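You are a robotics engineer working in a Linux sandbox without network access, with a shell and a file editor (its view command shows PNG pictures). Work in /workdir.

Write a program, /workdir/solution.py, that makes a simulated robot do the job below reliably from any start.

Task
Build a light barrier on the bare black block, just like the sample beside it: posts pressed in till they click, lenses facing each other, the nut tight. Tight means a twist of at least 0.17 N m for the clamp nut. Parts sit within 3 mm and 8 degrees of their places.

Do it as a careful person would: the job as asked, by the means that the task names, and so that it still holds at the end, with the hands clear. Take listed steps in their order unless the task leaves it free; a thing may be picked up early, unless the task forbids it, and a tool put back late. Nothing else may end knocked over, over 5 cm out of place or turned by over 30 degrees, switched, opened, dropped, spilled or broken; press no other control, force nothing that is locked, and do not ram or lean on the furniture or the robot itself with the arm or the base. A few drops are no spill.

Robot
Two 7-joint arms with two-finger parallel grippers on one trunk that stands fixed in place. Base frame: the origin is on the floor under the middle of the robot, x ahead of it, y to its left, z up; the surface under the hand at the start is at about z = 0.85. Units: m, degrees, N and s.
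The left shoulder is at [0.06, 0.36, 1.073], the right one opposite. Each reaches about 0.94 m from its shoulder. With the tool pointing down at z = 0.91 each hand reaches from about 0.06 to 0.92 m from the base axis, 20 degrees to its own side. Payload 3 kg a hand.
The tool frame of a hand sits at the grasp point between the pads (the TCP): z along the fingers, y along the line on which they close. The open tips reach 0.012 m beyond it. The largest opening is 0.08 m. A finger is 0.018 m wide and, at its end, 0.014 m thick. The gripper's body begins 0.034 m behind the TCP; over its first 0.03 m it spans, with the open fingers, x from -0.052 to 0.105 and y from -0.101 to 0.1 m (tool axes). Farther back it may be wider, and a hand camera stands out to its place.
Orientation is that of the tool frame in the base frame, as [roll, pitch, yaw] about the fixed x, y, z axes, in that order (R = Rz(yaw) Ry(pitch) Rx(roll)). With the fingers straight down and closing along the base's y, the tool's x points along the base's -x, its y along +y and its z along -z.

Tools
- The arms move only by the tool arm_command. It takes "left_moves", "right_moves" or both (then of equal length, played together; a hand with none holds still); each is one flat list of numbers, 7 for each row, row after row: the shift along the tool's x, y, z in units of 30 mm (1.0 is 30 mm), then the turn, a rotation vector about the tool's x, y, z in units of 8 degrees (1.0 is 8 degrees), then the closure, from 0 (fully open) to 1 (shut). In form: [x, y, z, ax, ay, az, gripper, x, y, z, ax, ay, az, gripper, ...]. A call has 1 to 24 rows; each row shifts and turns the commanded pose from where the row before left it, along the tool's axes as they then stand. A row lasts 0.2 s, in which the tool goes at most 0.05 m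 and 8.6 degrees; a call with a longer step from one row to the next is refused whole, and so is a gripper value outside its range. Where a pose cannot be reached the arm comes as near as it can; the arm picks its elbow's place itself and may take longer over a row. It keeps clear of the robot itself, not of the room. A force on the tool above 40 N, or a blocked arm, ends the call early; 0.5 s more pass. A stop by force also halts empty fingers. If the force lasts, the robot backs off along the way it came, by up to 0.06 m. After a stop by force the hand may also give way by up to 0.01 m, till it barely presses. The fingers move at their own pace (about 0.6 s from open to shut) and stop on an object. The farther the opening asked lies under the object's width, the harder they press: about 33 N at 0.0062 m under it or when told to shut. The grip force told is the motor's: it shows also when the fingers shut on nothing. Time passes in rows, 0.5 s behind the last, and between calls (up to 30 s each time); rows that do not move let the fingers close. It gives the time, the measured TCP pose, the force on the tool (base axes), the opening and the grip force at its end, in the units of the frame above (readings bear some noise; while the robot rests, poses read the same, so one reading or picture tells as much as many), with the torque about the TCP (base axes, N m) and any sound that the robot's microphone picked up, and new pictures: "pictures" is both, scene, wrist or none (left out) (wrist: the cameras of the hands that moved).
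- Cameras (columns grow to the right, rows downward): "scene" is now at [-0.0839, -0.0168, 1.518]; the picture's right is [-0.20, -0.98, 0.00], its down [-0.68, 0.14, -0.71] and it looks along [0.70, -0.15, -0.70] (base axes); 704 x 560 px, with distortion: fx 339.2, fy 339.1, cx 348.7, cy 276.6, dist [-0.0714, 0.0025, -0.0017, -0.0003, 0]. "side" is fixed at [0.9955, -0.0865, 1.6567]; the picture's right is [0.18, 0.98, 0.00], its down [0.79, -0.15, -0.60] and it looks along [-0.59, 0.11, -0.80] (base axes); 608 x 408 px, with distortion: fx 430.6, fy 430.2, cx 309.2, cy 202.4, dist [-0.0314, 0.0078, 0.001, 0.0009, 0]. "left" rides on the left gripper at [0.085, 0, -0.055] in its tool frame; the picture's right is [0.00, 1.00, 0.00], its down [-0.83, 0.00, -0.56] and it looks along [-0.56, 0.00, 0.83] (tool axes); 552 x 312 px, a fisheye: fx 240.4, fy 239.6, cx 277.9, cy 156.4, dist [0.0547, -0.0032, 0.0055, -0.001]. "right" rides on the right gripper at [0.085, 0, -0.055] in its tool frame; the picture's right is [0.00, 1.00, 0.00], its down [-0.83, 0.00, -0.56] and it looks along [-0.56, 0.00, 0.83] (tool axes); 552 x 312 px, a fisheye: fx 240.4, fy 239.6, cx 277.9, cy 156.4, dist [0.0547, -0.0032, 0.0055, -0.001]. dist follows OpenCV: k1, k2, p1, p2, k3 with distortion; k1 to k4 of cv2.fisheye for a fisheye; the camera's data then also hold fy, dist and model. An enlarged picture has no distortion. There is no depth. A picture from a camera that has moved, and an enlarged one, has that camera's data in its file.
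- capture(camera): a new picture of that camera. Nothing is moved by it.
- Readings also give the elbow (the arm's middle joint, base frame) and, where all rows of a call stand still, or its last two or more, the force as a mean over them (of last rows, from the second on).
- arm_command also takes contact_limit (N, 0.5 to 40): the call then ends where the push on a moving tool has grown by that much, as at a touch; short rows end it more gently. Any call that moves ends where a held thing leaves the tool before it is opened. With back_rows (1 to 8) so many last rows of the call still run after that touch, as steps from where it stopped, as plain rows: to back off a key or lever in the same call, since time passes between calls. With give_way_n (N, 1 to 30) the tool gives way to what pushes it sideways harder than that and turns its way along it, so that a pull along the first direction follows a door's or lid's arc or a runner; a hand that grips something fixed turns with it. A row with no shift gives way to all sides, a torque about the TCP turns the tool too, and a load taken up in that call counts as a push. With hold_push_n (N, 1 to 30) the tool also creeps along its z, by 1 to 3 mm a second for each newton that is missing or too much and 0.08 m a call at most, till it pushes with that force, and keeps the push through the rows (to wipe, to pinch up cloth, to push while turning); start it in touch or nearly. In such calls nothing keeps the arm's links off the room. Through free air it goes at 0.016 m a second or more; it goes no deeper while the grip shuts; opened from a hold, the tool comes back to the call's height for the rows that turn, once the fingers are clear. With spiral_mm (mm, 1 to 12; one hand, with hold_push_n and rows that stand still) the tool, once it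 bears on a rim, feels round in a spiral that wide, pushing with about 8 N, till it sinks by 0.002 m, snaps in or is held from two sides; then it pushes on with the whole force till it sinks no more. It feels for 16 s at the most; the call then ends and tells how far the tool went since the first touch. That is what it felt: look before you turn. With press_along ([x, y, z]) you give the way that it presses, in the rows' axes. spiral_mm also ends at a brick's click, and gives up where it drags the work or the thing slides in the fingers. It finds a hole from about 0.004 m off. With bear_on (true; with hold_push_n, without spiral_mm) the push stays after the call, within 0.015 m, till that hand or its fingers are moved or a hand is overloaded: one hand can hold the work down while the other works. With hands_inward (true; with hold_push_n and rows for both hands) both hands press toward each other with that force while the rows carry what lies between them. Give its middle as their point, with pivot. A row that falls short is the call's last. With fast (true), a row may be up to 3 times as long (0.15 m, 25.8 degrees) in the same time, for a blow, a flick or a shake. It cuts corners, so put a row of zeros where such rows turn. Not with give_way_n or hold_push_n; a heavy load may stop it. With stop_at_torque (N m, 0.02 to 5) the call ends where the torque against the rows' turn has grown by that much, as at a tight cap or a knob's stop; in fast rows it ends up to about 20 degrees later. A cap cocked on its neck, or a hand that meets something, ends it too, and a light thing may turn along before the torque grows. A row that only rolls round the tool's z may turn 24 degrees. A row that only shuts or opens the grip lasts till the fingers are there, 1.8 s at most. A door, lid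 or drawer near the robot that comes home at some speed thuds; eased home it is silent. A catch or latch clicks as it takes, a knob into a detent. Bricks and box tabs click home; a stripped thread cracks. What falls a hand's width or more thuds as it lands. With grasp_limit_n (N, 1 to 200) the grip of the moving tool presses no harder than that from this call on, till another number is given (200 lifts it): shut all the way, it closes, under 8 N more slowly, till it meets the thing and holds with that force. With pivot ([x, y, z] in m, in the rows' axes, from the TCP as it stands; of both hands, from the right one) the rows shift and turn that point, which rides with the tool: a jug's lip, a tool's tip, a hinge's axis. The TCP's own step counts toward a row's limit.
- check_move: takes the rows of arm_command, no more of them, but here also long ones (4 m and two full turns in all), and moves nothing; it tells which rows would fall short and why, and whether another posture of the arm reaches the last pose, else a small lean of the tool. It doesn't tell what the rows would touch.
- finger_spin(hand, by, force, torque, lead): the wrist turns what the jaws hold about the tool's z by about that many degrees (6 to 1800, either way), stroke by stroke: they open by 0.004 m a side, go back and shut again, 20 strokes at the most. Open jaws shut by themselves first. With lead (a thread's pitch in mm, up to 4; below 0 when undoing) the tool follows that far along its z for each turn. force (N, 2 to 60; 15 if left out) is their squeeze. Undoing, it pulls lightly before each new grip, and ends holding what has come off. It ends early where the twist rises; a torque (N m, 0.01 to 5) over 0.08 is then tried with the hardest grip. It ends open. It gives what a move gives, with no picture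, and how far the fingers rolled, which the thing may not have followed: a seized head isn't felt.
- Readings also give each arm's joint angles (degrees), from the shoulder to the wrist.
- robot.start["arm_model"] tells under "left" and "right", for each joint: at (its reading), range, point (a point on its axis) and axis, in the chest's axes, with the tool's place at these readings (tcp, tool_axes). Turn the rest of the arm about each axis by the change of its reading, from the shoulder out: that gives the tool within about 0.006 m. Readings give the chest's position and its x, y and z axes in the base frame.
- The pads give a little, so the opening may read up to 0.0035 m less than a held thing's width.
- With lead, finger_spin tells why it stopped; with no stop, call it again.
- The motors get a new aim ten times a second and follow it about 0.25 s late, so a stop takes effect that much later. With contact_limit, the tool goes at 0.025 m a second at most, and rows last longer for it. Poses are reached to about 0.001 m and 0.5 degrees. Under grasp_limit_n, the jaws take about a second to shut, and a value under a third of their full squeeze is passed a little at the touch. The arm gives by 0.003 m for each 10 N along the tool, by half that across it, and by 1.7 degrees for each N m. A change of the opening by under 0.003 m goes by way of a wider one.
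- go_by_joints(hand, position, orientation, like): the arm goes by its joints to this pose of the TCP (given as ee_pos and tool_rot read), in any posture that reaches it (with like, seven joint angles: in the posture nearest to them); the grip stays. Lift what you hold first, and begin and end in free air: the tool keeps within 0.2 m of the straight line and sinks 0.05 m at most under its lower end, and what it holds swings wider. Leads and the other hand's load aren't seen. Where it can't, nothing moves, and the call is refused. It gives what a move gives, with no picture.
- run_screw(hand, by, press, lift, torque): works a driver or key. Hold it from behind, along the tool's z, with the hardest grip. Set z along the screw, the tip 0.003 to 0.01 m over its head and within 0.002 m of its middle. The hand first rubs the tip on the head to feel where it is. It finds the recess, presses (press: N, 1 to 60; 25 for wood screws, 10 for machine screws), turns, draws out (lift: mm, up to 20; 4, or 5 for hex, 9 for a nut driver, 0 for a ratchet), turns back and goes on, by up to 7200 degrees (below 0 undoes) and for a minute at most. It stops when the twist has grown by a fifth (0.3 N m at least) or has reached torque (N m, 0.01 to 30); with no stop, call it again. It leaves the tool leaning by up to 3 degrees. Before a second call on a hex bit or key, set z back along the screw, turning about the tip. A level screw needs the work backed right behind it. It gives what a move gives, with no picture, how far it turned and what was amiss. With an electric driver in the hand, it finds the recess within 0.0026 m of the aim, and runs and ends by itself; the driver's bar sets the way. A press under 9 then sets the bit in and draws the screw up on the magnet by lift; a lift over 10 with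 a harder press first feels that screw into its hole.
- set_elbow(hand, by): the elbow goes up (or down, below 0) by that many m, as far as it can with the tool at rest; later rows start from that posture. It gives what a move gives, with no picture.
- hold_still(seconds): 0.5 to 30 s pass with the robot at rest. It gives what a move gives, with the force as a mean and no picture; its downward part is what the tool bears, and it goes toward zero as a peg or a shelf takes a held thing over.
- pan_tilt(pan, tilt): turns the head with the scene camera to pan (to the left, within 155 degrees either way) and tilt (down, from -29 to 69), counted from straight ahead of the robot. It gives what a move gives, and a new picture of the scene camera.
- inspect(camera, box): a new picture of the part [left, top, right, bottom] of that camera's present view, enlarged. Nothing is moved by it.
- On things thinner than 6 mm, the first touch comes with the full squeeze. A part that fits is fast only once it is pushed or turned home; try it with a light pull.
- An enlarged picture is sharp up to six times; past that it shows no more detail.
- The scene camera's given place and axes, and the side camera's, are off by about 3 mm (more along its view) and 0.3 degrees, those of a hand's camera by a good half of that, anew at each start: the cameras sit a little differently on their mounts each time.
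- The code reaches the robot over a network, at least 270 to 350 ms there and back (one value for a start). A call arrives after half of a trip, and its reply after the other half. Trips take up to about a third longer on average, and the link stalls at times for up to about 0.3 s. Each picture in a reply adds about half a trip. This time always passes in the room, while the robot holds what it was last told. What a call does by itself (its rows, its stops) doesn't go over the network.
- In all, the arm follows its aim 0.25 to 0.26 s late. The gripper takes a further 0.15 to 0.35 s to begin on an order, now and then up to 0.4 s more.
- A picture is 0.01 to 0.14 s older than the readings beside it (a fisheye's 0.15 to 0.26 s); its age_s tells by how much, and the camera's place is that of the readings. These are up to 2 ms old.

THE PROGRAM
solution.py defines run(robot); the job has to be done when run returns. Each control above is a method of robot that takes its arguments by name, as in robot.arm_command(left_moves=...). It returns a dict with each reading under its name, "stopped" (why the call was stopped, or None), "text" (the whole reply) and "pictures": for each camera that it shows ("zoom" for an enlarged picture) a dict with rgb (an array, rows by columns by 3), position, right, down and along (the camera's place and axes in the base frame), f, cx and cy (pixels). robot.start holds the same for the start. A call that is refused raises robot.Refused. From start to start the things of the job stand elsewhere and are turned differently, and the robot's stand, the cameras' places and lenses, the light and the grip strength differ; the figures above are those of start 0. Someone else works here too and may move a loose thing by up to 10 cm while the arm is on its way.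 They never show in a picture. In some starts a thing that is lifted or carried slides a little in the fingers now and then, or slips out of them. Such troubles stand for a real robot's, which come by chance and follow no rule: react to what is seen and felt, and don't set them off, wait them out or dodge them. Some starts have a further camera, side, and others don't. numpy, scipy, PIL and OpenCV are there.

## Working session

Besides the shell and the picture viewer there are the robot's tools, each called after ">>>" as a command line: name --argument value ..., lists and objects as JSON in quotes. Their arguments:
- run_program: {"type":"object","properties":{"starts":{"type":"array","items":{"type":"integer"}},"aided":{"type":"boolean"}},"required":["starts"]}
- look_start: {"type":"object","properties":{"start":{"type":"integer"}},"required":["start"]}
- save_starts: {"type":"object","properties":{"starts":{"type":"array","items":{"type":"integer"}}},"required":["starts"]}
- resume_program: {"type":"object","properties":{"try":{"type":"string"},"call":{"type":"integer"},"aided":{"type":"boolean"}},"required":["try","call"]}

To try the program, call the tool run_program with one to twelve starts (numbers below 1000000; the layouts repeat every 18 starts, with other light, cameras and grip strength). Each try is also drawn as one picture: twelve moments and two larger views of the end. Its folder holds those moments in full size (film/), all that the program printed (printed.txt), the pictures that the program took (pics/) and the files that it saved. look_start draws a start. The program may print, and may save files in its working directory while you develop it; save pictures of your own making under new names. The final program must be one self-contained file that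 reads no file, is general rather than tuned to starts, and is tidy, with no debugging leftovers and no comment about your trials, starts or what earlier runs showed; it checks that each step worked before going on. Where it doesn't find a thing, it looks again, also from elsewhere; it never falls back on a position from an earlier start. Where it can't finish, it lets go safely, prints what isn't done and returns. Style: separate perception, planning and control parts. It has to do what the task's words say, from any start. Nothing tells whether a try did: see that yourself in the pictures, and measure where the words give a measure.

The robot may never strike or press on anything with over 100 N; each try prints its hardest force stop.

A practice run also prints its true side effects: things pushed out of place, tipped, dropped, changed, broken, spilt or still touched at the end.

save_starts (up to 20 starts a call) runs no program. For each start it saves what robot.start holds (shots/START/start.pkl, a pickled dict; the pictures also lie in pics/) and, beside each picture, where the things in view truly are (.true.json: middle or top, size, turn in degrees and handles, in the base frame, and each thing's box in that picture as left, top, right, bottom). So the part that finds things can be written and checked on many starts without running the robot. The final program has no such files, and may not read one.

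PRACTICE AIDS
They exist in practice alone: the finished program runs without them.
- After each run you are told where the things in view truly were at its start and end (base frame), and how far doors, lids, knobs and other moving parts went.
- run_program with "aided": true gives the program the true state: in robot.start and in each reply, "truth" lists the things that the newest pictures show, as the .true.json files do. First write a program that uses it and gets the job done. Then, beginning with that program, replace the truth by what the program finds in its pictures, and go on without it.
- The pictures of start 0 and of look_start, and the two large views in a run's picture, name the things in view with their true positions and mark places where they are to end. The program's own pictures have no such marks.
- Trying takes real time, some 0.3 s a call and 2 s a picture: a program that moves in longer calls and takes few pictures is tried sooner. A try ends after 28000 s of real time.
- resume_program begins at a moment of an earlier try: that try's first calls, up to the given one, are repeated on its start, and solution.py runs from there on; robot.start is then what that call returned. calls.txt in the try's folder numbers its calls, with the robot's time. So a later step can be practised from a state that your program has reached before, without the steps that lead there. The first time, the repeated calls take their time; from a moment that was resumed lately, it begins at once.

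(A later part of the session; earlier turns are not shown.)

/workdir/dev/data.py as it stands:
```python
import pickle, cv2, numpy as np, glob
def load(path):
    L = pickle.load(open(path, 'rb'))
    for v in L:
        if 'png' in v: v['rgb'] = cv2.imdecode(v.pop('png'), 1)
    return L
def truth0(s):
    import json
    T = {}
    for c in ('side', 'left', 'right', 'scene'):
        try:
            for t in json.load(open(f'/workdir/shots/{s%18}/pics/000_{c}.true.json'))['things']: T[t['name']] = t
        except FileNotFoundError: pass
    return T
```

```bash
cd /workdir; cat src/d_control.py src/e_job.py
```

```text
# ======================================================================================
# Control
# ======================================================================================

class Hand:
    """One arm with its gripper and its camera."""

    def __init__(self, robot, side):
        self.robot, self.side = robot, side
        self.camera = Camera(robot, side)
        self.calibrated = False
        self.read(robot.start)
        self.aim = self.pose        # the commanded pose, from which the rows count
        self.opening = OPEN         # the commanded opening
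        self.load = None            # the part in the fingers and its pose in the tool's frame
        self.camera.shift = (self.pose @ CAMERA_MOUNT - Camera.given_pose(self.camera.full_view))[:3, 3]

    def read(self, reply):
        self.pose = frame(*1000 * np.array(reply[f'{self.side}_ee_pos']), *reply[f'{self.side}_tool_rot'][::-1])
        self.width = 1000 * reply[f'{self.side}_grip_width']
        self.force = np.array(reply[f'{self.side}_ft_force'])
        self.report = reply['text']

    def follow(self, poses, **options):
        """Plays a row for each pose. Returns whether they all ran without a stop."""
        for first in range(0, len(poses), 24):
            rows = []
            for pose in poses[first:first + 24]:
                step = inv(self.aim) @ pose
                turn = Rotation.from_matrix(step[:3, :3]).as_rotvec(degrees=True)
                rows += [*step[:3, 3] / 30, *turn / 8, 1 - self.opening / OPEN]
                self.aim = pose
            reply = self.robot.arm_command(**{f'{self.side}_moves': [round(float(value), 5) for value in rows]}, **options)
            self.read(reply)
            astray = apart(self.aim, self.pose) > 8 or twist(self.aim, self.pose) > 4
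            if reply['stopped'] or astray or 'hold_push_n' in options:
                self.aim = self.pose
            if reply['stopped'] or astray:
                return False
        return True

    def travel(self, goal, obstacles):
        """Goes to a pose over and clear of the obstacles."""
        corners = plan_route(self.side, self.aim, goal, obstacles, max(self.width, self.opening), self.load)
        poses = along(self.side, corners, 25 if self.load else 40, 8)
        if not self.follow(poses[1:-1]) or apart(self.pose, goal) > 12:
            raise Trouble(f'the {self.side} hand did not get to where it should')

    def lower(self, goal):
        """Goes straight to a pose, feeling its way. Returns whether it got there without a touch."""
        return self.follow(between(self.side, self.aim, goal, 5), contact_limit=8)

    def rise(self, height):
        self.follow(between(self.side, self.aim, raised(self.aim, height), 15))

    def settle(self, goal, tolerance=0.4):
        """Works off the error that friction leaves in the joints."""
        for _ in range(5):
            miss = goal[:3, 3] - self.pose[:3, 3]
            askew = twist(goal, self.pose) > 0.6
            if norm(miss * [1, 1, 0.5]) < tolerance and not askew:
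                return
            aim = frame(*miss) @ self.aim
            if askew:
                aim[:3, :3] = goal[:3, :3] @ self.pose[:3, :3].T @ aim[:3, :3]
            self.follow(between(self.side, self.aim, aim, 5))

    def open(self, opening):
        self.opening = min(opening, OPEN)
        self.load = None
        self.follow([self.aim])

    def shut(self, force=200):
        self.opening = 0
        self.follow([self.aim], grasp_limit_n=force)

    def press(self, force, spiral=None):
        """Presses straight down, on request feeling round for a hole. Returns whether something snapped."""
        options = {'spiral_mm': spiral} if spiral else {}
        self.follow([self.aim] * 5, hold_push_n=force, press_along=[float(-up) for up in self.aim[2, :3]], **options)
        return 'snap' in self.report or 'click' in self.report

    def roll(self, angle, step, **options):
        """Turns clockwise about the fingers. Returns whether the whole turn ran without a stop."""
        angles = np.linspace(0, angle, int(np.ceil(abs(angle) / step)) + 1)[1:]
        return self.follow([self.aim @ frame(yaw=angle) for angle in angles], **options)

    def look(self, point, radius):
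        return self.camera.close_up(carry(inv(self.pose @ CAMERA_MOUNT), point), radius)

    def bodies(self):
        """The corners of what hides things from the hand's camera: the fingers and their load."""
        bodies = [carry(self.pose, corners_of(box)) for box in hand_boxes(self.width)[:4]]
        if self.load and self.load[0] is not POST:
            bodies.append(carry(self.pose @ self.load[1], corners_of(self.load[0].box)))
        return bodies


# ======================================================================================
# The job
# ======================================================================================

class Scout:
    """Moves the cameras about, and keeps the world up to date with what they see."""

    def __init__(self, robot, hands):
        self.robot, self.hands = robot, hands
        self.world = World()
        self.scene = Camera(robot, 'scene')
        self.fixed_cameras = [self.scene] + [Camera(robot, name) for name in robot.start['pictures'] if name == 'side']
        self.busy = None

    def park(self, hand):
        if apart(hand.aim, parking_pose(hand.side)) > 10:
            hand.travel(parking_pose(hand.side), self.world.obstacles())

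    def call(self, side):
        """Makes way for a hand and returns it."""
        for hand in self.hands.values():
            if hand.side != side:
                self.park(hand)
        self.busy = side
        return self.hands[side]

    def ready(self, side):
        """As `call`, but with the hand's camera calibrated."""
        hand = self.call(side)
        if not hand.calibrated:
            self.calibrate(hand)
        return hand

    def side_costs(self):
        """What it costs to use each hand: changing hands takes time, the first time most."""
        return {side: (side != self.busy) + (not hand.calibrated) for side, hand in self.hands.items()}

    def side_for(self, point):
        costs = self.side_costs()
        return min(costs, key=lambda side: costs[side] + max(norm(point - SHOULDERS[side]) - 720, 0) / 30)

    def view(self, hand, point, heading, height, radius):
        """A picture of a point from above, looking as nearly along `heading` as the arm can."""
        obstacles = self.world.obstacles()
        pose = plan_look(hand.side, point, heading, height, obstacles)
        if pose is None:
            raise Trouble(f'the {hand.side} hand cannot get a view')
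        hand.travel(pose, obstacles)
        return hand.look(point, radius)

    def hidden(self, hand, picture, but=None):
        return picture.cover(hand.bodies() + self.world.bodies(but), 3).astype(np.float32)

    def overviews(self):
        """Pictures of the table, each from a new place or of a new piece of it."""
        for hand in self.hands.values():
            self.park(hand)
        self.scene.full_view = self.robot.pan_tilt(pan=0, tilt=49)['pictures']['scene']
        for camera in self.fixed_cameras:
            for area in [WORK_AREA] + quarters(WORK_AREA):
                yield camera.overview(area)
        for turn in (0, -70):
            for area in quarters(WORK_AREA):
                middle = np.append(np.mean(area, 1), TABLE)
                hand = self.call('left' if middle[1] > 0 else 'right')
                yield self.view(hand, middle, bearing(hand.side, middle) + turn * MIRROR[hand.side], 230, 300)

    def survey(self, parts=LOOSE_PARTS):
        """Looks over the table till the block, the sample, the holder and these parts are all found."""
        world = self.world
        for picture in self.overviews():
            self.find_bases(picture)
            if world.sample is not None:
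                self.note_parts(picture, [part for part in parts if part not in world.loose])
            bases = (world.sample, world.block, world.holder)
            if all(pose is not None for pose in bases) and all(part in world.loose for part in parts):
                return
        raise Trouble('some of the kit is nowhere to be seen')

    def find_bases(self, picture):
        world = self.world

        def found(pose, score):
            return pose if score > 0.5 else None

        if world.sample is None:
            world.sample = found(*search_sample(picture, WORK_AREA))
        if world.sample is not None and world.block is None:
            world.block = found(*search_block(picture, WORK_AREA, world.mounted, [world.sample]))
        if world.block is not None and world.holder is None:
            world.holder = found(*search_holder(picture, WORK_AREA, [world.sample, world.block]))

    def note_parts(self, picture, parts):
        for part in parts:
            pose = find_part(picture, part, WORK_AREA, self.world.built_in())
            if pose is not None:
                self.world.loose[part] = pose

    def calibrate(self, hand):
        """Finds how the hand's camera sits, from three views of the block, and the block's exact pose."""
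        world = self.world
        middle = carry(world.block, [0, 0, 35])
        winds = (-85, 5, 95) if wind_of(hand.side, hand.aim) < 0 else (95, 5, -85)
        pictures, hidden = [], []
        for wind, height in zip(winds, (95, 75, 115)):
            pictures.append(self.view(hand, middle, heading_at(hand.side, middle, wind), height, 90))
            hidden.append(self.hidden(hand, pictures[-1]))
        rough, score = max((search_block(picture, around(world.block, 110), world.mounted, [world.sample])
                            for picture in pictures), key=lambda found: found[1])
        mount = fit_camera_mount(pictures, rough, hidden)
        if score < 0.4 or mount.share < 0.35:
            raise Trouble('the block does not show clearly')
        hand.camera.correction = hand.camera.correction @ mount.pose
        hand.calibrated = True
        for picture in pictures:
            picture.camera = picture.camera @ mount.pose
        world.block = fit_block(pictures, rough, hidden=hidden).pose

    def take_stock(self):
        """Finds the kit, and reads from the sample what is to be built."""
        world = self.world
        self.survey()
        overview = self.scene.overview(WORK_AREA)
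        rough = fit_block([overview], world.block).pose
        things = [world.block, world.sample, world.holder, *world.loose.values()]
        world.bare_table = find_bare_table(overview, things, [carry(pose, part.corners) for part, pose in world.loose.items()])
        self.ready(self.side_for(world.sample[:3, 3]))
        if apart(rough, world.block) < 20:
            self.scene.shift = world.block[:3, 3] - rough[:3, 3]
            world.shift_rough_places(self.scene.shift)
        self.examine_sample()
        self.examine_holder()

    def examine_sample(self):
        world = self.world
        hand = self.ready(self.side_for(world.sample[:3, 3]))
        for turn in (90, 40, 140, 0, 180):
            picture = self.view(hand, carry(world.sample, [0, 0, 70]), yaw_of(world.sample) + turn, 90, 100)
            reading = read_sample(picture, search_sample(picture, around(world.sample, 30))[0])
            if reading:
                world.sample, world.design = reading
                return
        raise Trouble('the sample does not show clearly')

    def examine_holder(self):
        world = self.world
        for turn in (0, -60, 60, 0):
            middle = carry(world.holder, [0, 0, 10])
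            hand = self.ready(self.side_for(middle))
            picture = self.view(hand, middle, bearing(hand.side, middle) + turn, 110, 80)
            rough, score = search_holder(picture, around(world.holder, 30))
            fit = fit_holder([picture], POST.nearest_turn(rough, world.holder), [self.hidden(hand, picture)])
            if score > 0.45 and fit.share > 0.35:
                world.holder = fit.pose
                return
            if turn:
                world.holder, before = None, world.holder
                self.survey([])
                world.holder = POST.nearest_turn(world.holder, before)
        raise Trouble('the post holder does not show clearly')

    def examine_block(self, hand):
        """Measures the block from where the hand is."""
        world = self.world
        picture = hand.look(carry(world.block, [0, 0, 35]), 80)
        fit = fit_block([picture], world.block, (3, 2, 1.2, 0.7), [self.hidden(hand, picture)])
        if fit.share < 0.35 or fit.matched < 25:
            raise Trouble('the block is not where it was')
        world.block = fit.pose

    def examine_part(self, part):
        """Measures a loose part from close by, and finds which way round it lies."""
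        world = self.world
        evidence, heading = np.zeros(4), None
        for _ in range(7):
            if part not in world.loose:
                self.survey([part])
            expected = world.loose[part]
            middle = part.middle(expected)
            hand = self.ready(self.side_for(middle))
            heading = bearing(hand.side, middle) if heading is None else heading
            picture = self.view(hand, middle, heading, 75, 60)
            pose = measure_part(picture, part, expected, 60, world.built_in())
            if pose is None:
                del world.loose[part]
                heading += 50
                continue
            world.loose[part] = pose
            if part in HEADS:
                if apart(pose, expected) > 3 or twist(pose, expected) > 8:
                    evidence[:] = 0
                evidence += lens_evidence(picture, part, pose, self.hidden(hand, picture, pose))
                lens_shows, rest_is_bare = (evidence > 0).sum() == 1, (evidence < 0).sum() == 3
                facing = pose @ frame(yaw=90 * evidence.argmax()) if lens_shows or rest_is_bare else None
                heading = plan_lens_view(hand, pose, evidence)
            else:
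                facing = pose if part is NUT else face_forward(picture, part, pose)
                heading += 70
            if facing is not None:
                world.loose[part] = facing
                return facing
        raise Trouble(f'the {part.name} does not show clearly')


class Builder:
    """Takes the parts to the block, one after the other."""

    def __init__(self, robot):
        self.hands = {side: Hand(robot, side) for side in SHOULDERS}
        self.scout = Scout(robot, self.hands)
        self.world = self.scout.world

    def build(self):
        self.scout.take_stock()
        for part, seat in self.world.design:
            self.persist(self.mount, part, seat)
            if part is NUT:
                self.persist(self.tighten)

    def persist(self, step, *arguments):
        for attempts_left in range(5, -1, -1):
            try:
                return step(*arguments)
            except Trouble as trouble:
                if not attempts_left:
                    raise
                print(f'Trying again: {trouble}.')
                self.let_go()

    def let_go(self):
        for hand in self.hands.values():
            if hand.load and hand.width > 5:
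                raise Trouble('holding')
            if hand.load:
                part, held = hand.load
                hand.look(part.middle(hand.pose @ held), 200)
                hand.open(40)
                hand.rise(40)
                hand.look(part.middle(hand.pose @ held) - [0, 0, 80], 200)
            if hand.pose[2, 3] < TABLE + 120:
                hand.open(hand.width + FINGER_ROOM * (hand.opening == 0))
                hand.rise(40)

    def mount(self, part, seat):
        world = self.world
        for _ in range(3):
            if part is POST:
                self.scout.examine_holder()
                sources = [world.holder @ stock for stock in world.stocked]
            else:
                sources = [self.scout.examine_part(part)]
            transfer = plan_step(part, sources, world.block @ seat, world, self.scout.side_costs())
            if transfer is None:
                raise Trouble(f'there is no way to take the {part.name} to its seat')
            hand = self.scout.ready(transfer.side)
            self.pick(hand, part, transfer)
            if apart(transfer.target, world.block @ seat) < 10:
                self.insert(hand, part, seat @ frame(yaw=45 * round((yaw_of(transfer.target) - yaw_of(world.block @ seat)) / 45)))
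                return
            self.set_down(hand, transfer.target)
        raise Trouble(f'the {part.name} cannot be held in a way that suits its seat')

    def pick(self, hand, part, transfer):
        world, grasp, source = self.world, transfer.grasp, transfer.source
        hand.opening = min(grasp.width + FINGER_ROOM, OPEN)
        hover = part.size[2] + 12 + 16 - grasp.in_part[2, 3]
        hand.travel(raised(source @ grasp.in_part, hover), world.obstacles())
        source = self.recheck(hand, part, source)
        if not hand.lower(source @ grasp.in_part):
            raise Trouble(f'the fingers met something on their way to the {part.name}')
        source = self.recheck(hand, part, source)
        hand.settle(source @ grasp.in_part, 0.5)
        hand.shut()
        if not (grasp.width - 3 if grasp.square else part.size[1] - 3) < hand.width < grasp.width + 2:
            raise Trouble(f'the fingers did not close on the {part.name}')
        held = inv(hand.pose) @ source
        held[1, 3] = inv(grasp.in_part)[1, 3]
        hand.load = (part, held)
        world.take(part, source)
        self.check_load(hand)
        hand.rise(25)
        self.check_load(hand)

    def recheck(self, hand, part, source):
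        """The pose of a part that the hand is about to take, if it has not been moved."""
        world = self.world
        if part is POST:
            picture = hand.look(carry(world.holder, [0, 0, 10]), 60)
            fit = fit_holder([picture], world.holder, [self.scout.hidden(hand, picture)])
            if fit.share < 0.3 or apart(fit.pose, world.holder) > 4:
                raise Trouble('the post holder is not where it was')
            source, world.holder = fit.pose @ inv(world.holder) @ source, fit.pose
            return source
        fit = fit_part([hand.look(part.middle(source), 45)], part, source)
        if fit.share < 0.35 or apart(fit.pose, source) > 4:
            raise Trouble(f'the {part.name} is not where it was')
        world.loose[part] = frame(*fit.pose[:3, 3], yaw_of(source)) if part is NUT else fit.pose
        return world.loose[part]

    def check_load(self, hand):
        part, held = hand.load
        if hand.width < 5:
            hand.load = None
            raise Trouble(f'the {part.name} slipped out of the fingers')
        picture = hand.look(part.middle(hand.pose @ held), 0.5 * norm(part.size) + 8)
        if part is not POST:
            return fit_held(picture, part, hand.pose, held)

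    def set_down(self, hand, spot):
        part, held = hand.load
        hand.travel(raised(spot, 15) @ inv(held), self.world.obstacles())
        self.check_load(hand)
        hand.lower(raised(spot, -5) @ inv(held))
        hand.open(hand.width + FINGER_ROOM)
        self.world.loose[part] = spot
        hand.rise(35)

    def insert(self, hand, part, seat):
        world = self.world
        rest = THREAD_LENGTH if part is NUT else 0

        def above(height):
            return raised(world.block @ seat, height) @ inv(hand.load[1])

        hand.travel(above(ENTRY[part] + 18), world.obstacles())
        for _ in range(3):
            self.scout.examine_block(hand)
            self.check_load(hand)
            if hand.lower(above(ENTRY[part] + 2.5)):
                hand.settle(above(ENTRY[part] + 2.5))
                self.check_load(hand)
                snapped = hand.press(6, 2)
                if part is POST and not snapped:
                    snapped = hand.press(25)
                if abs(hand.pose[2, 3] - above(rest)[2, 3]) < 2:
                    break
            hand.rise(above(ENTRY[part] + 18)[2, 3] - hand.aim[2, 3])
        else:
            raise Trouble(f'the {part.name} does not go into its seat')
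        hand.open(hand.width + FINGER_ROOM)
        world.mounted.append((part, seat))
        hand.rise(35)
        self.check_seated(hand, part, raised(seat, rest))

    def check_seated(self, hand, part, seat):
        pose = self.world.block @ seat
        picture = hand.look(part.middle(pose), 45)
        if part is not POST:
            return fit_part([picture], part, pose, hidden=[self.scout.hidden(hand, picture, pose)], free_height=True)

    def tighten(self):
        world = self.world
        stud = carry(world.block, [*STUD, 73])
        hand = self.scout.ready(self.scout.side_for(stud))
        start = tool_pose(*stud, heading_at(hand.side, stud, 120 * MIRROR[hand.side]))
        hand.opening = 33
        hand.travel(raised(start, 25), world.obstacles())
        self.scout.examine_block(hand)
        start = frame(*(carry(world.block, [*STUD, 73]) - stud)) @ start
        hand.lower(start)
        for _ in range(16):
            hand.settle(start, 0.5)
            self.check_seated(hand, NUT, raised(NUT_SEAT, 3))
            hand.shut(8)
            free = hand.roll(240, 20, stop_at_torque=0.08)
            hand.open(33)
            hand.roll(-240 if free else -((heading_of(start) - heading_of(hand.aim)) % 360), 24)
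            if not free:
                hand.settle(start, 0.5)
                hand.shut()
                if not hand.roll(48, 2, stop_at_torque=0.28):
                    break
                hand.open(33)
                hand.roll(-48, 24)
        for limit in (0.28, 0.28, 0.22):
            hand.open(33)
            hand.shut()
            hand.roll(20, 1, stop_at_torque=limit)
        hand.open(33)
        self.check_seated(hand, NUT, NUT_SEAT)
        hand.rise(35)


def run(robot):
    builder = Builder(robot)
    try:
        builder.build()
        print('The light barrier is built.')
    except Trouble as trouble:
        print(f'Not finished: {trouble}.')
    for hand in builder.hands.values():
        builder.scout.park(hand)
```

```bash
cd /workdir; cat dev/wrap.py dev/ex7.py dev/ev.py dev/rec.py dev/t_plan.py; ls runs | tail -12
```

```text
# ---------------- dev only ----------------
import pickle, time, traceback
np.set_printoptions(precision=1, suppress=True, linewidth=200)
LOG, TEXT, REPLAY = [], [], False
TNAME = {AMPLIFIER: 'fibre amplifier', STRAP: 'clamp strap', NUT: 'clamp nut', SENDER: 'sender head', RECEIVER: 'receiver head', POST: 'acrylic post'}
class Rec:
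    def __init__(s, robot):
        s._r = robot; s.start = robot.start; s.Refused = robot.Refused; s.truth = []; s.t = 0
        s._keep('start', {}, robot.start)
    def _keep(s, name, kw, r):
        s.t = r.get('t', s.t)
        if r.get('pictures'): s.truth = r.get('truth') or []
        if REPLAY: return
        c = dict(r); c['pictures'] = {}
        for k, v in (r.get('pictures') or {}).items():
            v = dict(v); v['sum'] = int(v.pop('rgb').sum()); c['pictures'][k] = v
        LOG.append((name, kw, c))
    def __getattr__(s, name):
        f = getattr(s._r, name)
        def g(**kw):
            r = f(**kw); s._keep(name, kw, r); s.n += 1
            extra = [l[:110] for l in r['text'].split('\n') if 'heard' in l]
            if name != 'inspect' and (r.get('stopped') or extra):
                o = {k: v for k, v in kw.items() if 'moves' not in k and k != 'press_along'}
                say('   ', o, (r.get('stopped') or '')[:150], extra)
            return r
        return g
    n = 0
R = None
def say(*a): TEXT.append(f'{R.t:6.1f} #{R.n} ' + ' '.join(map(str, a)))
def terr(name, pose, mid, per=360):
    c = carry(pose, mid); ts = [t for t in R.truth if t['name'] == name and 'centre' in t]
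    if not ts: return '?'
    t = min(ts, key=lambda t: norm(np.array(t['centre']) * 1e3 - c))
    return f"{c - np.array(t['centre']) * 1e3} {wrap(yaw_of(pose) - t.get('yaw', 0), per):.1f}" + (f" tilt {t['tilt']}" if t.get('tilt') else '')
def perr(part, pose):
    return terr(TNAME[part], pose, part.box.mean(0), 15 if part is NUT else 180 if part is POST else 360)
def hook(owner, name, after):
    get = (lambda: owner[name]) if isinstance(owner, dict) else (lambda: getattr(owner, name))
    try: f = get()
    except (KeyError, AttributeError): return
    def g(*a, **k):
        try: r = f(*a, **k)
        except Trouble as e:
            if not getattr(e, 'said', 0): say('TROUBLE', name, e); e.said = 1
            raise
        m = after(r, *a, **k)
        if m: say(name, m)
        return r
    owner.__setitem__(name, g) if isinstance(owner, dict) else setattr(owner, name, g)
G = globals()
def berr(w): return terr('barrier block', w.block, [0, 0, 34])
def lean_of(T): return np.degrees(np.arcsin(np.clip(T[:3, 2] @ frame(yaw=heading_of(T))[:3, 0], -1, 1)))
hook(G, 'fit_camera_mount', lambda r, *a, **k: f'{np.round(r.values[:6] * [1, 1, 1, 10, 10, 10], 1)} {r.share:.2f}')
hook(G, 'fit_block', lambda r, *a, **k: f"{r.values} {r.share:.2f} n{r.matched} err {terr('barrier block', r.pose, [0, 0, 34])}")
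hook(G, 'fit_holder', lambda r, *a, **k: f"{r.share:.2f} n{r.matched} err {terr('post holder', r.pose, [0, 0, 10], 180)}")
hook(G, 'fit_part', lambda r, p, part, *a, **k: f'{part.colour} {r.values} {r.share:.2f} err {perr(part, r.pose)}')
hook(G, 'lens_evidence', lambda r, *a, **k: str(r))
hook(G, 'plan_step', lambda r, part, src, seat, *a, **k: r and f'{part.name} {r.side} cost {r.cost:.1f} lean {lean_of(r.grasp.in_part):.0f} turn {heading_of(r.grasp.in_part):.0f} at {r.grasp.in_part[:3, 3]} {"RELAY" if apart(r.target, seat) > 10 else ""}')
hook(Scout, 'survey', lambda r, s, *a: ' '.join(f'{p.colour}{P[:2, 3]}' for p, P in s.world.loose.items()))
hook(Scout, 'take_stock', lambda r, s: f'shift {s.scene.shift} bare {len(s.world.bare_table)}')
hook(Scout, 'examine_sample', lambda r, s: terr('sample barrier', s.world.sample, [0, 0, 50]))
for n in ('examine_part', 'examine_holder', 'examine_block', 'calibrate', 'view'): hook(Scout, n, lambda *a, **k: None)
hook(Builder, 'check_load', lambda r, s, h, *a, **k: h.load and f'w{h.width:.1f} ' + (f'{r.values} {r.share:.2f} ' if r else '') + f'true-off {perr(h.load[0], h.pose @ h.load[1])}')
for n in ('pick', 'insert', 'set_down', 'tighten', 'mount'): hook(Builder, n, lambda *a, **k: 'done')
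hook(Hand, 'press', lambda r, h, *a, **k: f'{a} snap {r} z {(h.pose @ h.load[1])[2, 3] - TABLE if h.load else 0:.1f} F {h.force}')
hook(Hand, 'settle', lambda r, h, g, *a, **k: (apart(g, h.pose) > 1 or twist(g, h.pose) > 0.8) and f'left {h.pose[:3, 3] - g[:3, 3]} {twist(g, h.pose):.1f}')
hook(Hand, 'roll', lambda r, h, a, st, **k: k and f'{a:.0f} {r} wind {wind_of(h.side, h.pose):.0f} w{h.width:.1f} F {h.force} nut {[(t["centre"][2], t["yaw"]) for t in R.truth if t["name"] == "clamp nut"]}')
_run = run
_print = print
def print(*a): say('PRINT', *a); _print(*a)
def run(robot):
    global R
    R = Rec(robot)
    try: _run(R)
    except Exception:
        say(traceback.format_exc()); _print(traceback.format_exc()[-600:])
    _print('t', R.t, 'calls', R.n)
    if not REPLAY:
        pickle.dump(LOG, open('rec.pkl', 'wb')); open('log.txt', 'w').write('\n'.join(TEXT) + '\n')


def _run(robot):
    b = Builder(robot); w = b.world; sc = b.scout
    rng = np.random.default_rng(int(abs(robot.start['left_ee_pos'][0]) * 1e4))
    sc.take_stock()
    for part, seat in [w.design[i] for i in (3, 4, 5, 6, 0, 2)]:
        try:
            if part is POST: sources = [w.holder @ s for s in w.stocked]
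            else: sources = [sc.examine_part(part)]
            t = plan_step(part, sources, w.block @ seat, w, sc.side_costs())
            if t is None: continue
            h = sc.ready(t.side); b.pick(h, part, t)
            goal = raised(t.target, 27) @ inv(h.load[1])
            poses = along(h.side, plan_route(h.side, h.aim, goal, w.obstacles(), h.width, h.load), 25, 8)[1:-1]
            k = max(int(rng.uniform(0.35, 0.8) * len(poses)), 1); cut = poses[:k + 4]
            h.follow(cut[:max(k - 6, 0)]); rows = []
            for i, pose in enumerate(cut[max(k - 6, 0):]):
                step = inv(h.aim) @ pose; h.aim = pose
                rows += [*step[:3, 3] / 30, *Rotation.from_matrix(step[:3, :3]).as_rotvec(degrees=True) / 8, 1 if i < min(k, 6) else 1 - (h.width + 12) / 80]
            h.read(robot.arm_command(**{h.side + '_moves': [float(v) for v in rows]})); h.load = None; h.opening = 60
            h.rise(40); h.look(h.pose[:3, 3] * [1, 1, 0] + [0, 0, TABLE], 300)
            ts = [x for x in R.truth if x['name'] == TNAME[part]]
            known = [(P @ frame(z=30))[:3, 3] for q, P in w.placed() if q is POST] + DROPPED
            if part is POST: ts = [x for x in ts if min(norm(np.array(x['centre']) * 1e3 - p) for p in known) > 8]
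            if not ts: say('LOST', part.name); continue
            c = np.array(ts[0]['centre']) * 1e3
            if part is POST: DROPPED.append(c)
            say('FELL', part.name, ts[0]['centre'], ts[0]['yaw'], ts[0].get('tilt'), 'from', cut[k - 1][:3, 3])
            for wind, height in ((-60, 130), (30, 85), (110, 85)):
                try:
                    sc.view(h, c + [*rng.uniform(-15, 15, 2), 0], heading_at(h.side, c, wind), height, 100 if height > 100 else 60)
                    say('VIEW', part.name, h.side, list(c))
                except Trouble: pass
            CAL[h.side] = (h.camera.shift, h.camera.correction, np.median(h.camera.whites, 0))
        except Trouble as e:
            for h in b.hands.values():
                if h.pose[2, 3] < TABLE + 120: h.open(h.width + 12); h.rise(40)
    for h in b.hands.values(): sc.park(h)
    sc.scene.overview(around(w.block, 170)); say('SCENE')
    pickle.dump((CAL, w.block, w.sample, w.holder), open('cal.pkl', 'wb'))
CAL, DROPPED = {}, []
import sys,re,glob,numpy as np
for f in sum((sorted(glob.glob(f'runs/{a}*/log.txt'),key=lambda p:int(re.search(r'start(\d+)',p)[1])) for a in sys.argv[1:]),[]):
    out=[]; part=''; last=0
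    for l in open(f):
        m=re.match(r'\s*([\d.]+) #(\d+) (.*)',l)
        if not m: continue
        n,l=m[2],m[3]
        if l.startswith('plan_step'):
            w=l.split(); i=w.index('cost'); part=w[i-2][:3] if w[i-2]!='head' else w[1][:3]; last=0
            out.append(f'|{part}{w[i-1][0].upper()}'+(f' l{w[i+3]}' if w[i+3] not in('0','-0') else '')+(' rel' if 'RELAY' in l else ''))
        elif l.startswith('check_load') and 'true-off [' in l:
            v=np.array(l.split('true-off [')[1].split(']')[0].split(),float); t=int((re.search(r'tilt (\d+)',l) or [0,0])[1])
            if abs(np.linalg.norm(v)+t/2-last)>1.8: out.append(f'#{n} off({np.hypot(*v[:2]):.1f},{v[2]:.1f},t{t})'); last=np.linalg.norm(v)+t/2
        elif 'left the tool' in l: out.append(f'#{n} DROP')
        elif l.startswith('TROUBLE'): out.append(f'#{n} <{l[8:70]}>')
        elif l.startswith('press'): out.append('p'+('S' if 'True' in l else '')+re.search(r'z ([-\d.]+)',l)[1])
        elif 'Traceback' in l: out.append('CRASH')
        elif l.startswith('PRINT') and 'again' not in l: out.append(l[6:60])
    print(f.split('/')[1],' '.join(out))
import sys,pickle,glob,json,cv2,numpy as np
def load(run):
    """list of (name, kwargs, reply) with pictures filled in; index = call number"""
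    L=pickle.load(open(f'/workdir/runs/{run}/rec.pkl','rb')); files=sorted(glob.glob(f'/workdir/runs/{run}/pics/*.png'))
    for name,kw,r in L:
        for k,v in r['pictures'].items():
            f=next(f for f in files if f.endswith(f'_{k}.png')); files.remove(f); v['file']=f
    return L
def fill(r):
    for v in r['pictures'].values():
        if 'rgb' not in v: v['rgb']=cv2.imread(v['file'])[...,::-1].copy()
    return r
if __name__=='__main__':
    L=load(sys.argv[1])
    if sys.argv[2]=='pic':
        from mont import mont
        mont([next(iter(L[int(i)][2]['pictures'].values()))['file'] for i in sys.argv[4:]],'/workdir/pics/a.png',int(sys.argv[3]),1600)
    else:
        for i in range(int(sys.argv[2]),min(int(sys.argv[3])+1,len(L))):
            n,kw,r=L[i]; s=next((k[:-6] for k in kw if k.endswith('_moves')),None)
            if s: print(i,len(kw[s+'_moves'])//7,{k:v for k,v in kw.items() if 'moves' not in k},r['t'],r[s+'_ee_pos'],r[s+'_tool_rot'],r[s+'_ft_force'],r[s+'_grip_width'],r[s+'_joint angles'],[l[:260] for l in r['text'].split('\n') if not l.startswith(('t:','left_','right_','chest','head pan'))])
            else: print(i,n,kw)
from t_see import *
exec(open('src/c_plan.py').read())
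def world0(s,rng=None):
    T=truth0(s)
    if 'post holder' not in T: T['post holder']=dict(centre=[.778,-.079],yaw=-45)
    w=World(tpose(T,'barrier block'),tpose(T,'sample barrier'),tpose(T,'post holder'))
    w.design=list(CLAMP)+[(POST,x) for x in POST_SEATS]+list(zip((SENDER,RECEIVER),HEAD_SEATS))
    w.loose={q:tpose(T,NAME[q]) for q in LOOSE_PARTS}
    c=np.array(T['seat cable plug']['centre'][:2])*1e3; n=np.array([1,1])/2**.5
    g=grid(range(200,950,12),range(-350,350,12),[850]); d=(c-g[:,:2])@n; e=(c-g[:,:2])@[n[0],-n[1]]
    w.bare_table=g[(d>190)&(d<345)&(e<130)]
    hull=cv2.convexHull(np.float32([P[:2,3] for P in [w.block,w.sample,w.holder,*w.loose.values()]]))
    w.bare_table=np.array([p for p,dd in zip(g,d) if dd<345 and cv2.pointPolygonTest(hull,(float(p[0]),float(p[1])),True)>-25])
    for q in LOOSE_PARTS if rng else ():
        old=w.loose.pop(q); O=w.obstacles()
        while True:
            P=frame(*(old[:2,3]+rng.uniform(-70,70,2)),850,rng.uniform(0,360)); d=(c-P[:2,3])@n
            if 180<d<380 and P[0,3]<860 and gaps(O,P,q.box[None]+[[0,0,0],[0,0,100]]).min()>18: break
        w.loose[q]=P
    return w
def sim(s,w):
    side='left'; out=[]; t0=time.time()
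    for part,seat in w.design:
        for k in range(3):
            costs={k:0 if k==side else 1.5 for k in SHOULDERS}
            srcs=[w.holder@x for x in w.stocked] if part is POST else [w.loose[part]]
            p=plan_step(part,srcs,w.block@seat,w,costs); nm=part.name[-3:] if 'clamp' in part.name else part.name[:3]
            if p is None: out.append(nm+' NONE'); break
            side=p.side; G=p.grasp.in_part; lean=np.degrees(np.arccos(-G[2,2])); rel=apart(p.target,w.block@seat)>1
            out.append(f"{nm} {side[0].upper()}{p.cost:.1f}"+(f' l{lean:.0f}' if lean>1 else '')+(' X' if p.grasp.width!=part.size[1] else f' s{G[0,3]:.0f}' if G[0,3] else '')+(' RELAY' if rel else ''))
            if not rel: break
            if part is POST: break
            w.loose[part]=p.target
        if part is POST: del w.stocked[int(p is not None and apart(p.source,w.holder@w.stocked[0])>1)]
        else: del w.loose[part]
        w.mounted.append((part,seat))
    return out,time.time()-t0
if __name__=='__main__':
  if len(sys.argv)==1:
    for s in range(18):
        out,t=sim(s,world0(s)); print(s,' | '.join(out),'%.1fs'%t)
  else:
    rng=np.random.default_rng(1); n=0
    for s in range(int(sys.argv[1])):
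        out,t=sim(s,world0(s,rng)); b=[o for o in out if 'NONE' in o or 'RELAY' in o or (' X' in o and 'pos' not in o)]
        if b: print(s,b,'%.0fs'%t,end='; ')
016_start3
016_start4
016_start5
016_start6
016_start7
016_start8
017_start11
017_start12
017_start13
017_start14
017_start17
017_start9
```

```bash
cd /workdir; for s in 14 12; do echo == $s; grep -v -E 'fit_block|lens_evid' runs/017_start$s/log.txt | cut -c1-190 | head -60; done
```

```text
== 14
   5.5 #4 survey yellow[409.5  66.3] green[583.5 -80.3] brass[535.   76.3] red[502.9  33.8] blue[393.6 130.6]
  19.8 #11 fit_camera_mount [-1.   0.6  0.5 -0.2 -0.7 -0.9] 0.60
  28.4 #14 fit_part red [1.9 1.1 0.1] 0.78 err [-54.5 223.6  80. ] 135.1
  28.4 #14 fit_part blue [2.  1.8 1. ] 0.82 err [122.1 108.4  80. ] -123.0
  28.4 #14 examine_sample [4.3 3.2 0. ] -0.5
  32.6 #16 fit_holder 0.76 n135 err [ 5.  -2.8  0. ] 0.4
  32.6 #16 take_stock shift [  8.2 -10.1   0. ] bare 304
  32.6 #16 plan_step post left cost 1.2 lean 0 turn 180 at [ 0.  0. 52.] 
  36.7 #18 fit_holder 0.72 n121 err [-0.3 -5.1  0. ] 0.3
  36.7 #18 TROUBLE pick the post holder is not where it was
  40.0 #20 plan_step post left cost 0.0 lean 0 turn 180 at [ 0.  0. 44.] 
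  41.7 #22 fit_holder 0.71 n119 err [-0.1 -5.3  0. ] 0.3
  41.7 #22 TROUBLE pick the post holder is not where it was
  47.6 #26 fit_part red [ 0.   0.  -0.3] 0.85 err [ 8.1 -0.4  0. ] 179.7
  52.9 #28 fit_part red [ 0.1 -0.   0.6] 1.00 err [3.  6.9 0. ] -179.4
  57.2 #30 fit_part red [-0.1 -0.   0.2] 1.00 err [2.8 1.3 0. ] -179.8
  60.7 #32 fit_part red [-0.1 -0.   0.6] 1.00 err [2.9 7.  0. ] -179.4
  64.3 #34 fit_part red [0.  0.1 0. ] 1.00 err [2.9 1.6 0. ] -180.0
  67.8 #36 fit_part red [-0.1  0.   0.5] 1.00 err [2.8 6.9 0. ] -179.5
  71.3 #38 fit_part red [-0.  -0.   0.3] 1.00 err [2.7 1.1 0. ] -179.7
  71.3 #38 TROUBLE examine_part the sender head does not show clearly
  77.3 #42 fit_part blue [-0.3  0.1  0.2] 1.00 err [ 4.3 -0.2  0. ] 89.2
  80.8 #44 fit_part blue [0.1 0.2 0.4] 1.00 err [-1.1  2.2  0. ] 89.4
  84.3 #46 fit_part blue [-0.2  0.1  0.2] 1.00 err [4.5 0.3 0. ] 89.2
  87.9 #48 fit_part blue [0.1 0.2 0.4] 1.00 err [-1.2  1.8  0. ] 89.4
  91.4 #50 fit_part blue [-0.2  0.   0.3] 1.00 err [4.5 0.2 0. ] 89.3
  95.0 #52 fit_part blue [0.1 0.2 0.7] 1.00 err [-1.3  2.2  0. ] 89.7
  98.5 #54 fit_part blue [-0.2  0.1  0. ] 1.00 err [4.6 0.2 0. ] 89.0
  98.5 #54 TROUBLE examine_part the receiver head does not show clearly
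 103.3 #58 fit_part yellow [ 0.6 -0.4 -2.3] 0.90 err [ 2.  -4.8  0. ] -0.3
 103.3 #58 plan_step amplifier left cost 0.6 lean 0 turn -0 at [ 0.  0. 20.] 
 108.5 #60 fit_part yellow [-0.4 -1.1  4.3] 0.10 err [ 1.7 -5.6  0. ] 4.0
 108.5 #60 TROUBLE pick the amplifier is not where it was
 116.5 #64 fit_part brass [-0.7  0.7 -0.2] 0.62 err [ 3.  -4.1  0.5] -7.2
 116.5 #64 plan_step clamp nut left cost 0.1 lean 0 turn -135 at [ 0.  0. 15.] 
 121.1 #66 fit_part brass [-2.2  0.9 -0.1] 0.11 err [ 0.9 -3.2  0.5] 1.9
 121.1 #66 TROUBLE pick the clamp nut is not where it was
 128.4 #70 SCENE
== 12
   6.5 #4 survey yellow[428.4 101.8] green[467.1  35.4] brass[501.3  70.6] red[537.  -30.7] blue[717.2 427.9]
  21.0 #11 fit_camera_mount [-0.6 -0.2  2.1 -0.2 -0.5 -0.5] 0.96
  28.9 #14 fit_part red [-0.4 -1.5  4. ] 0.85 err [-74.9 334.6  80. ] 21.0
  28.9 #14 fit_part blue [3.8 2.5 3.8] 0.75 err [98.9 51.3 80. ] -65.2
  28.9 #14 examine_sample [-0.3 -0.9  0. ] 0.1
  33.5 #16 fit_holder 0.62 n110 err [0.3 0.9 0. ] 0.6
  33.5 #16 take_stock shift [-2.1  3.9  0. ] bare 178
  33.5 #16 plan_step post left cost 1.3 lean 0 turn 180 at [ 0.  0. 52.] 
  36.8 #18 fit_holder 0.68 n115 err [-0.1  0.4  0. ] 0.4
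  39.7 #20 fit_holder 0.64 n108 err [0.1 0.5 0. ] 0.4
  42.7 #23 check_load w15.3 true-off [-0.3 -0.6 -0.5] 0.4
  44.3 #25 check_load w15.3 true-off [-1.1 -0.5 -0.6] 0.4
  44.3 #25 pick done
  50.2 #29 FELL post [0.575, 0.145, 0.884] -103.0 90 from [597.9  94.2 951.9]
  53.5 #31 VIEW post left [np.float64(575.0), np.float64(145.0), np.float64(884.0)]
  57.1 #33 VIEW post left [np.float64(575.0), np.float64(145.0), np.float64(884.0)]
  60.4 #35 VIEW post left [np.float64(575.0), np.float64(145.0), np.float64(884.0)]
  60.4 #35 plan_step post left cost 0.1 lean 0 turn 180 at [ 0.  0. 44.] 
  63.5 #37 fit_holder 0.76 n127 err [0.1 0.6 0. ] 0.5
  66.8 #39 fit_holder 0.70 n87 err [0.1 0.6 0. ] 0.4
  70.7 #43 check_load w15.6 true-off [-0.7  0.1 -0.5] 0.4
  72.3 #45 check_load w15.6 true-off [ 0.  -0.3  0.1] 0.4
  72.3 #45 pick done
  76.2 #48 FELL post [0.653, 0.091, 0.858] -83.0 90 from [604.7  56.4 939.6]
  79.5 #50 VIEW post left [np.float64(653.0), np.float64(91.0), np.float64(858.0)]
  83.2 #52 VIEW post left [np.float64(653.0), np.float64(91.0), np.float64(858.0)]
  86.8 #54 VIEW post left [np.float64(653.0), np.float64(91.0), np.float64(858.0)]
  95.4 #59 survey yellow[426.4 105.7] green[465.1  39.3] brass[499.3  74.5] blue[715.2 431.7] red[ 546.9 -120.4]
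 100.3 #61 fit_part red [-0.  -0.2  1.2] 1.00 err [1.1 4.2 0. ] 91.2
 104.4 #63 fit_part red [0.  0.  0.7] 1.00 err [1.3 4.9 0. ] 90.7
 104.4 #63 plan_step sender head left cost 0.0 lean 0 turn -0 at [ 0.  0. 16.] 
 107.0 #65 fit_part red [-0.2 -0.1 -0.4] 1.00 err [-0.1 -0.   0. ] 0.2
 109.6 #67 fit_part red [-0.1  0.5  0.4] 1.00 err [-0.1  0.5  0. ] 0.7
 112.5 #70 check_load w15.4 [-0.2  0.1 -0.3  0.  -0.1  0. ] 0.83 true-off [-0.   0.6  0. ] -0.3
 114.2 #72 check_load w15.4 [-0.4 -0.1  0.2 -0.  -0.2  0. ] 0.83 true-off [-0.6  0.9  0.2] -0.3
 114.2 #72 pick done
 120.1 #76 FELL sender head [0.434, -0.026, 0.858] 59.0 90 from [549.4  40.  935.9]
 124.0 #78 VIEW sender head left [np.float64(434.0), np.float64(-26.0), np.float64(858.0)]
 127.7 #80 VIEW sender head left [np.float64(434.0), np.float64(-26.0), np.float64(858.0)]
 131.2 #82 VIEW sender head left [np.float64(434.0), np.float64(-26.0), np.float64(858.0)]
 135.3 #83     {} stopped in row 13 (left hand): the force on the tool passed its limit at 54 N (the readings are from after the stop); the commanded pose is now the me []
 135.3 #83 TROUBLE view the left hand did not get to where it should
 141.3 #87 fit_part yellow [ 0.8 -0.2 -1.7] 1.00 err [-5.8 -7.   0. ] -179.7
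 141.3 #87 plan_step amplifier left cost 0.5 lean 0 turn -0 at [ 0.  0. 20.] 
 145.1 #89 fit_part yellow [ 0.4 -0.1  0.2] 0.93 err [0.1 0.  0. ] 0.5
 147.6 #91 fit_part yellow [ 0.   0.2 -0. ] 0.93 err [0.1 0.2 0. ] 0.5
 150.5 #94 check_load w26.2 [ 0.1  0.1 -0.3  0.1 -0.6 -0. ] 0.94 true-off [ 0.1  0.2 -0. ] 0.5
 152.2 #96 check_load w26.2 [-0.1  0.1 -0.6  0.1 -0.4 -0. ] 0.85 true-off [ 0.9  1.2 -0.2] 0.6
 152.2 #96 pick done
 156.5 #99 FELL amplifier [0.465, 0.118, 0.859] -102.0 0 from [450.2 111.  905.7]
 159.2 #101 VIEW amplifier left [np.float64(465.0), np.float64(118.0), np.float64(859.0)]
 163.0 #103 VIEW amplifier left [np.float64(465.0), np.float64(118.0), np.float64(859.0)]
 166.5 #105 VIEW amplifier left [np.float64(465.0), np.float64(118.0), np.float64(859.0)]
 174.8 #110 survey green[465.1  39.3] blue[715.2 431.7] brass[499.3  74.4]
 178.6 #112 fit_part brass [-0.4 -0.5  0.2] 0.53 err [0.7 0.5 0.5] 3.2
 178.6 #112 plan_step clamp nut left cost 0.1 lean 0 turn -120 at [ 0.  0. 15.] 
 184.1 #114 fit_part brass [-0.4 -1.3 -1. ] 0.61 err [ 0.2 -0.8  0.5] -4.0
 186.3 #115     {'contact_limit': 8} stopped in row 5 (left hand): the force on the tool changed by as much as was asked; the commanded pose now lies on the row's line, as far along as th []
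 186.3 #115 TROUBLE pick the fingers met something on their way to the clamp nut
 193.0 #119 SCENE
```

```bash
cd /workdir; grep -h -E 'FELL|LOST' runs/017_start*/log.txt | cut -c1-150; ls runs/017_start9; cat dev/mont.py; cat dev/t_see.py | head -30
```

```text
  60.7 #33 FELL post [0.56, 0.057, 0.908] -42.0 0 from [575.   28.3 974.5]
  92.3 #55 FELL post [0.578, -0.001, 0.88] -46.0 0 from [594.3 -25.  938.5]
 126.3 #77 FELL sender head [0.684, -0.034, 0.858] -48.0 90 from [566.9  54.7 945.5]
 166.2 #103 FELL receiver head [0.499, -0.028, 0.86] -68.0 0 from [498.  -39.5 926.1]
 195.3 #123 FELL amplifier [0.43, 0.085, 0.859] 129.0 0 from [425.3  83.8 953.8]
 227.1 #145 FELL clamp nut [0.517, 0.123, 0.885] 42.0 180 from [530.4  70.8 935.9]
  50.2 #29 FELL post [0.575, 0.145, 0.884] -103.0 90 from [597.9  94.2 951.9]
  76.2 #48 FELL post [0.653, 0.091, 0.858] -83.0 90 from [604.7  56.4 939.6]
 120.1 #76 FELL sender head [0.434, -0.026, 0.858] 59.0 90 from [549.4  40.  935.9]
 156.5 #99 FELL amplifier [0.465, 0.118, 0.859] -102.0 0 from [450.2 111.  905.7]
  52.8 #32 FELL post [0.54, 0.028, 0.88] -135.0 0 from [538.   12.9 966.8]
  84.1 #54 FELL post [0.59, 0.041, 0.908] -40.0 0 from [584.2  14.7 968.2]
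 118.0 #77 FELL sender head [0.43, 0.036, 0.858] -164.0 90 from [472.8  94.5 926.3]
 169.7 #115 FELL receiver head [0.44, -0.004, 0.86] 76.0 0 from [521.5  12.7 929.3]
 205.6 #139 FELL amplifier [0.472, 0.051, 0.859] -59.0 0 from [461.8  32.  914.4]
  73.0 #36 FELL post [0.665, 0.11, 0.889] 141.0 104 from [657.6 106.2 974.2]
 101.9 #54 FELL post [0.722, 0.005, 0.856] 164.0 90 from [755.9 -28.6 935.7]
 144.2 #80 FELL sender head [0.567, 0.055, 0.86] -60.0 0 from [570.5  59.8 893.4]
 182.7 #102 FELL receiver head [0.595, -0.046, 0.86] -108.0 180 from [705.8 -26.1 925.5]
 219.1 #126 FELL amplifier [0.56, 0.082, 0.863] -37.0 90 from [546.3  70.9 909.3]
  53.0 #28 FELL post [0.76, 0.062, 0.858] -108.0 90 from [724.6  50.8 968.5]
  80.6 #46 FELL post [0.777, 0.092, 0.858] -56.0 90 from [758.9  51.9 936.5]
 123.2 #72 FELL sender head [0.64, 0.076, 0.86] -44.0 0 from [632.9  47.2 927.4]
 159.1 #97 FELL receiver head [0.529, 0.065, 0.86] 64.0 180 from [549.4 108.4 893.2]
 188.3 #119 FELL amplifier [0.545, 0.167, 0.859] -63.0 0 from [536.6 157.4 908.6]
 224.9 #143 FELL clamp nut [0.645, 0.072, 0.857] -66.0 0 from [590.1  61.2 936.2]
cal.pkl
calls.txt
film
film.png
log.txt
pics
printed.txt
rec.pkl
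solution.py
import sys
from PIL import Image, ImageDraw
def mont(files,out,cols=3,maxw=2000):
    ims=[Image.open(f).convert('RGB') for f in files]
    w=max(i.width for i in ims);h=max(i.height for i in ims)
    rows=(len(ims)+cols-1)//cols
    W=Image.new('RGB',(w*cols,h*rows))
    for k,i in enumerate(ims):
        W.paste(i,((k%cols)*w,(k//cols)*h))
        ImageDraw.Draw(W).text(((k%cols)*w+3,(k//cols)*h+3),files[k].split('/')[-1],fill=(255,255,0))
    if W.width>maxw: W=W.resize((maxw,int(W.height*maxw/W.width)),Image.LANCZOS)
    W.save(out)
if __name__=='__main__':
    mont(sys.argv[3:],sys.argv[1],int(sys.argv[2]))
import sys, time; sys.path.insert(0,'dev')
from data import *
exec(open('src/a_kit.py').read()+open('src/b_see.py').read())
np.set_printoptions(precision=2,suppress=True,linewidth=200)
NAME={AMPLIFIER:'fibre amplifier',STRAP:'clamp strap',NUT:'clamp nut',SENDER:'sender head',RECEIVER:'receiver head'}
def tpose(T,n):
    t=T[n]; P=frame(t['centre'][0]*1e3,t['centre'][1]*1e3,850,t['yaw'])
    return P@frame(x={'fibre amplifier':4.5,'sender head':-3.5,'receiver head':-3.5}.get(n,0))
def err(P,Q,per=360):
    return 'None' if P is None else '(%.1f %.1f %.1f)'%(*(P[:2,3]-Q[:2,3]),wrap(yaw_of(P)-yaw_of(Q),per))
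def cam(v):
    C=np.eye(4); C[:3,:3]=Rotation.from_matrix(np.stack([v['right'],v['down'],v['along']],1)).as_matrix(); C[:3,3]=v['position']*1e3; return C
def near(P,r): return ((P[0,3]-r,P[0,3]+r),(P[1,3]-r,P[1,3]+r))
M = np.array([[0,1,0],[-.8267,0,-.5626],[-.5626,0,.8267]]).T
if __name__=='__main__':
  for s in map(int,sys.argv[1:]):
    L=load(f'runs/013_start{s}/log.pkl'); T=truth0(s)
    if 'post holder' not in T: T['post holder']=dict(centre=[.778,-.079],yaw=-45)
    off=np.mean([(v['position']-v['p']-v['R']@[.085,0,-.055])*1e3 for v in L if 'p' in v],0)
    print('== start',s)
    for v in (L[1],L[3]):
        t0=time.time(); p=Picture(v,cam(v),table_colour(v['rgb']))
        S,ss=search_sample(p,WORK_AREA); B,bs=search_block(p,WORK_AREA,avoid=[S]); H,hs=search_holder(p,WORK_AREA,[S,B]); f=fit_block([p],B); g=fit_holder([p],H)
        taken=[carry(S@seat,part.corners) for part,seat in CLAMP+tuple(zip((SENDER,RECEIVER),HEAD_SEATS))]
        print(v['tag'],'S',err(S,tpose(T,'sample barrier')),'%.2f'%ss,[h.colour for h in read_heads(p,S) or []],'B',err(B,tpose(T,'barrier block')),'%.2f'%bs,err(f.pose,tpose(T,'barrier block')),'%.2f'%f.share,'H',err(H,tpose(T,'post holder'),180),'%.2f'%hs,err(g.pose,tpose(T,'post holder'),180),'%.2f'%g.share)
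        print('    ',' '.join(q.colour+err(find_part(p,q,WORK_AREA,taken),tpose(T,NAME[q]),q.period) for q in LOOSE_PARTS),'%.1fs'%(time.time()-t0))
    V=L[4:]; P=[]
    for v in V:
        C=cam(v); C[:3,3]-=off; P.append(Picture(v,C,table_colour(v['rgb'])))
    B=tpose(T,'barrier block')@frame(1.5,-1,0,1)
```

```bash
cd /workdir; python3 dev/rec.py 017_start14 0 12 | cut -c1-200; cd dev; python3 rec.py 017_start14 pic 3 2 6 8 10 26 28 2>&1 | tail -3
```

```text
0 start {}
1 5 {} 1.8 [0.3613, 0.4297, 1.1496] [-179.9, 0.2, -180.0] [1.1, -0.6, -0.3] 0.0801 [-4.3, -46.8, -6.8, 147.7, -4.9, 78.8, -8.0] ["left joints allow a turn about the tool's z of: [260.0, -190.0]"]
2 8 {} 4.1 [0.3608, -0.4296, 1.1507] [179.9, 0.2, -179.9] [-0.1, 0.6, 0.0] 0.0799 [-3.4, -47.0, -7.3, 147.5, -5.3, 79.1, -7.6] ["right joints allow a turn about the tool's z of: [190.0, -260.0]"]
3 pan_tilt {'pan': 0, 'tilt': 49}
4 inspect {'camera': 'scene', 'box': [118, 157, 547, 389]}
5 inspect {'camera': 'scene', 'box': [118, 157, 547, 389]}
6 11 {} 12.4 [0.5958, 0.1117, 0.9822] [179.8, 0.0, -154.8] [-1.0, -0.1, -0.5] 0.0801 [6.8, 13.6, 18.9, 115.4, -5.6, 52.0, 53.9] ["left joints allow a turn about the tool's z of: [290.0, -70.0]"]
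7 inspect {'camera': 'left', 'box': [163, 24, 391, 252]}
8 12 {} 16.1 [0.5984, 0.1123, 0.9595] [-180.0, -0.2, 115.1] [0.2, -0.6, -0.1] 0.0801 [-2.0, 16.9, 28.1, 115.9, -10.5, 49.7, -33.0] ["left joints allow a turn about the tool's z of: [200.0, -160.0]"]
9 inspect {'camera': 'left', 'box': [151, 24, 404, 278]}
10 12 {} 19.8 [0.598, 0.1133, 0.9991] [179.9, 0.0, 25.2] [-0.4, -0.4, 1.1] 0.0801 [-13.3, 15.1, 40.0, 114.2, -11.7, 54.6, -122.2] ["left joints allow a turn about the tool's z of: [110.0, -240.0]"]
11 inspect {'camera': 'left', 'box': [171, 18, 384, 231]}
12 24 {} 26.6 [0.4961, 0.1917, 1.005] [-179.9, 0.2, -148.6] [0.4, 0.7, 0.3] 0.0801 [-16.3, -11.1, 37.0, 139.2, 8.7, 49.8, 46.0] ["left joints allow a turn about the tool's z of: [260.0, -110.0]"]
    mont([next(iter(L[int(i)][2]['pictures'].values()))['file'] for i in sys.argv[4:]],'/workdir/pics/a.png',int(sys.argv[3]),1600)
          ~~~~^^^^^^^^^^^^^^^^^^^^^^^^^^^^^^^^^^^^^^^^^
StopIteration
```

```bash
cd /workdir/dev; python3 rec.py 017_start14 pic 3 4 7 9 11 26 28 2>&1 | tail -3
```

```text
(no output)
```

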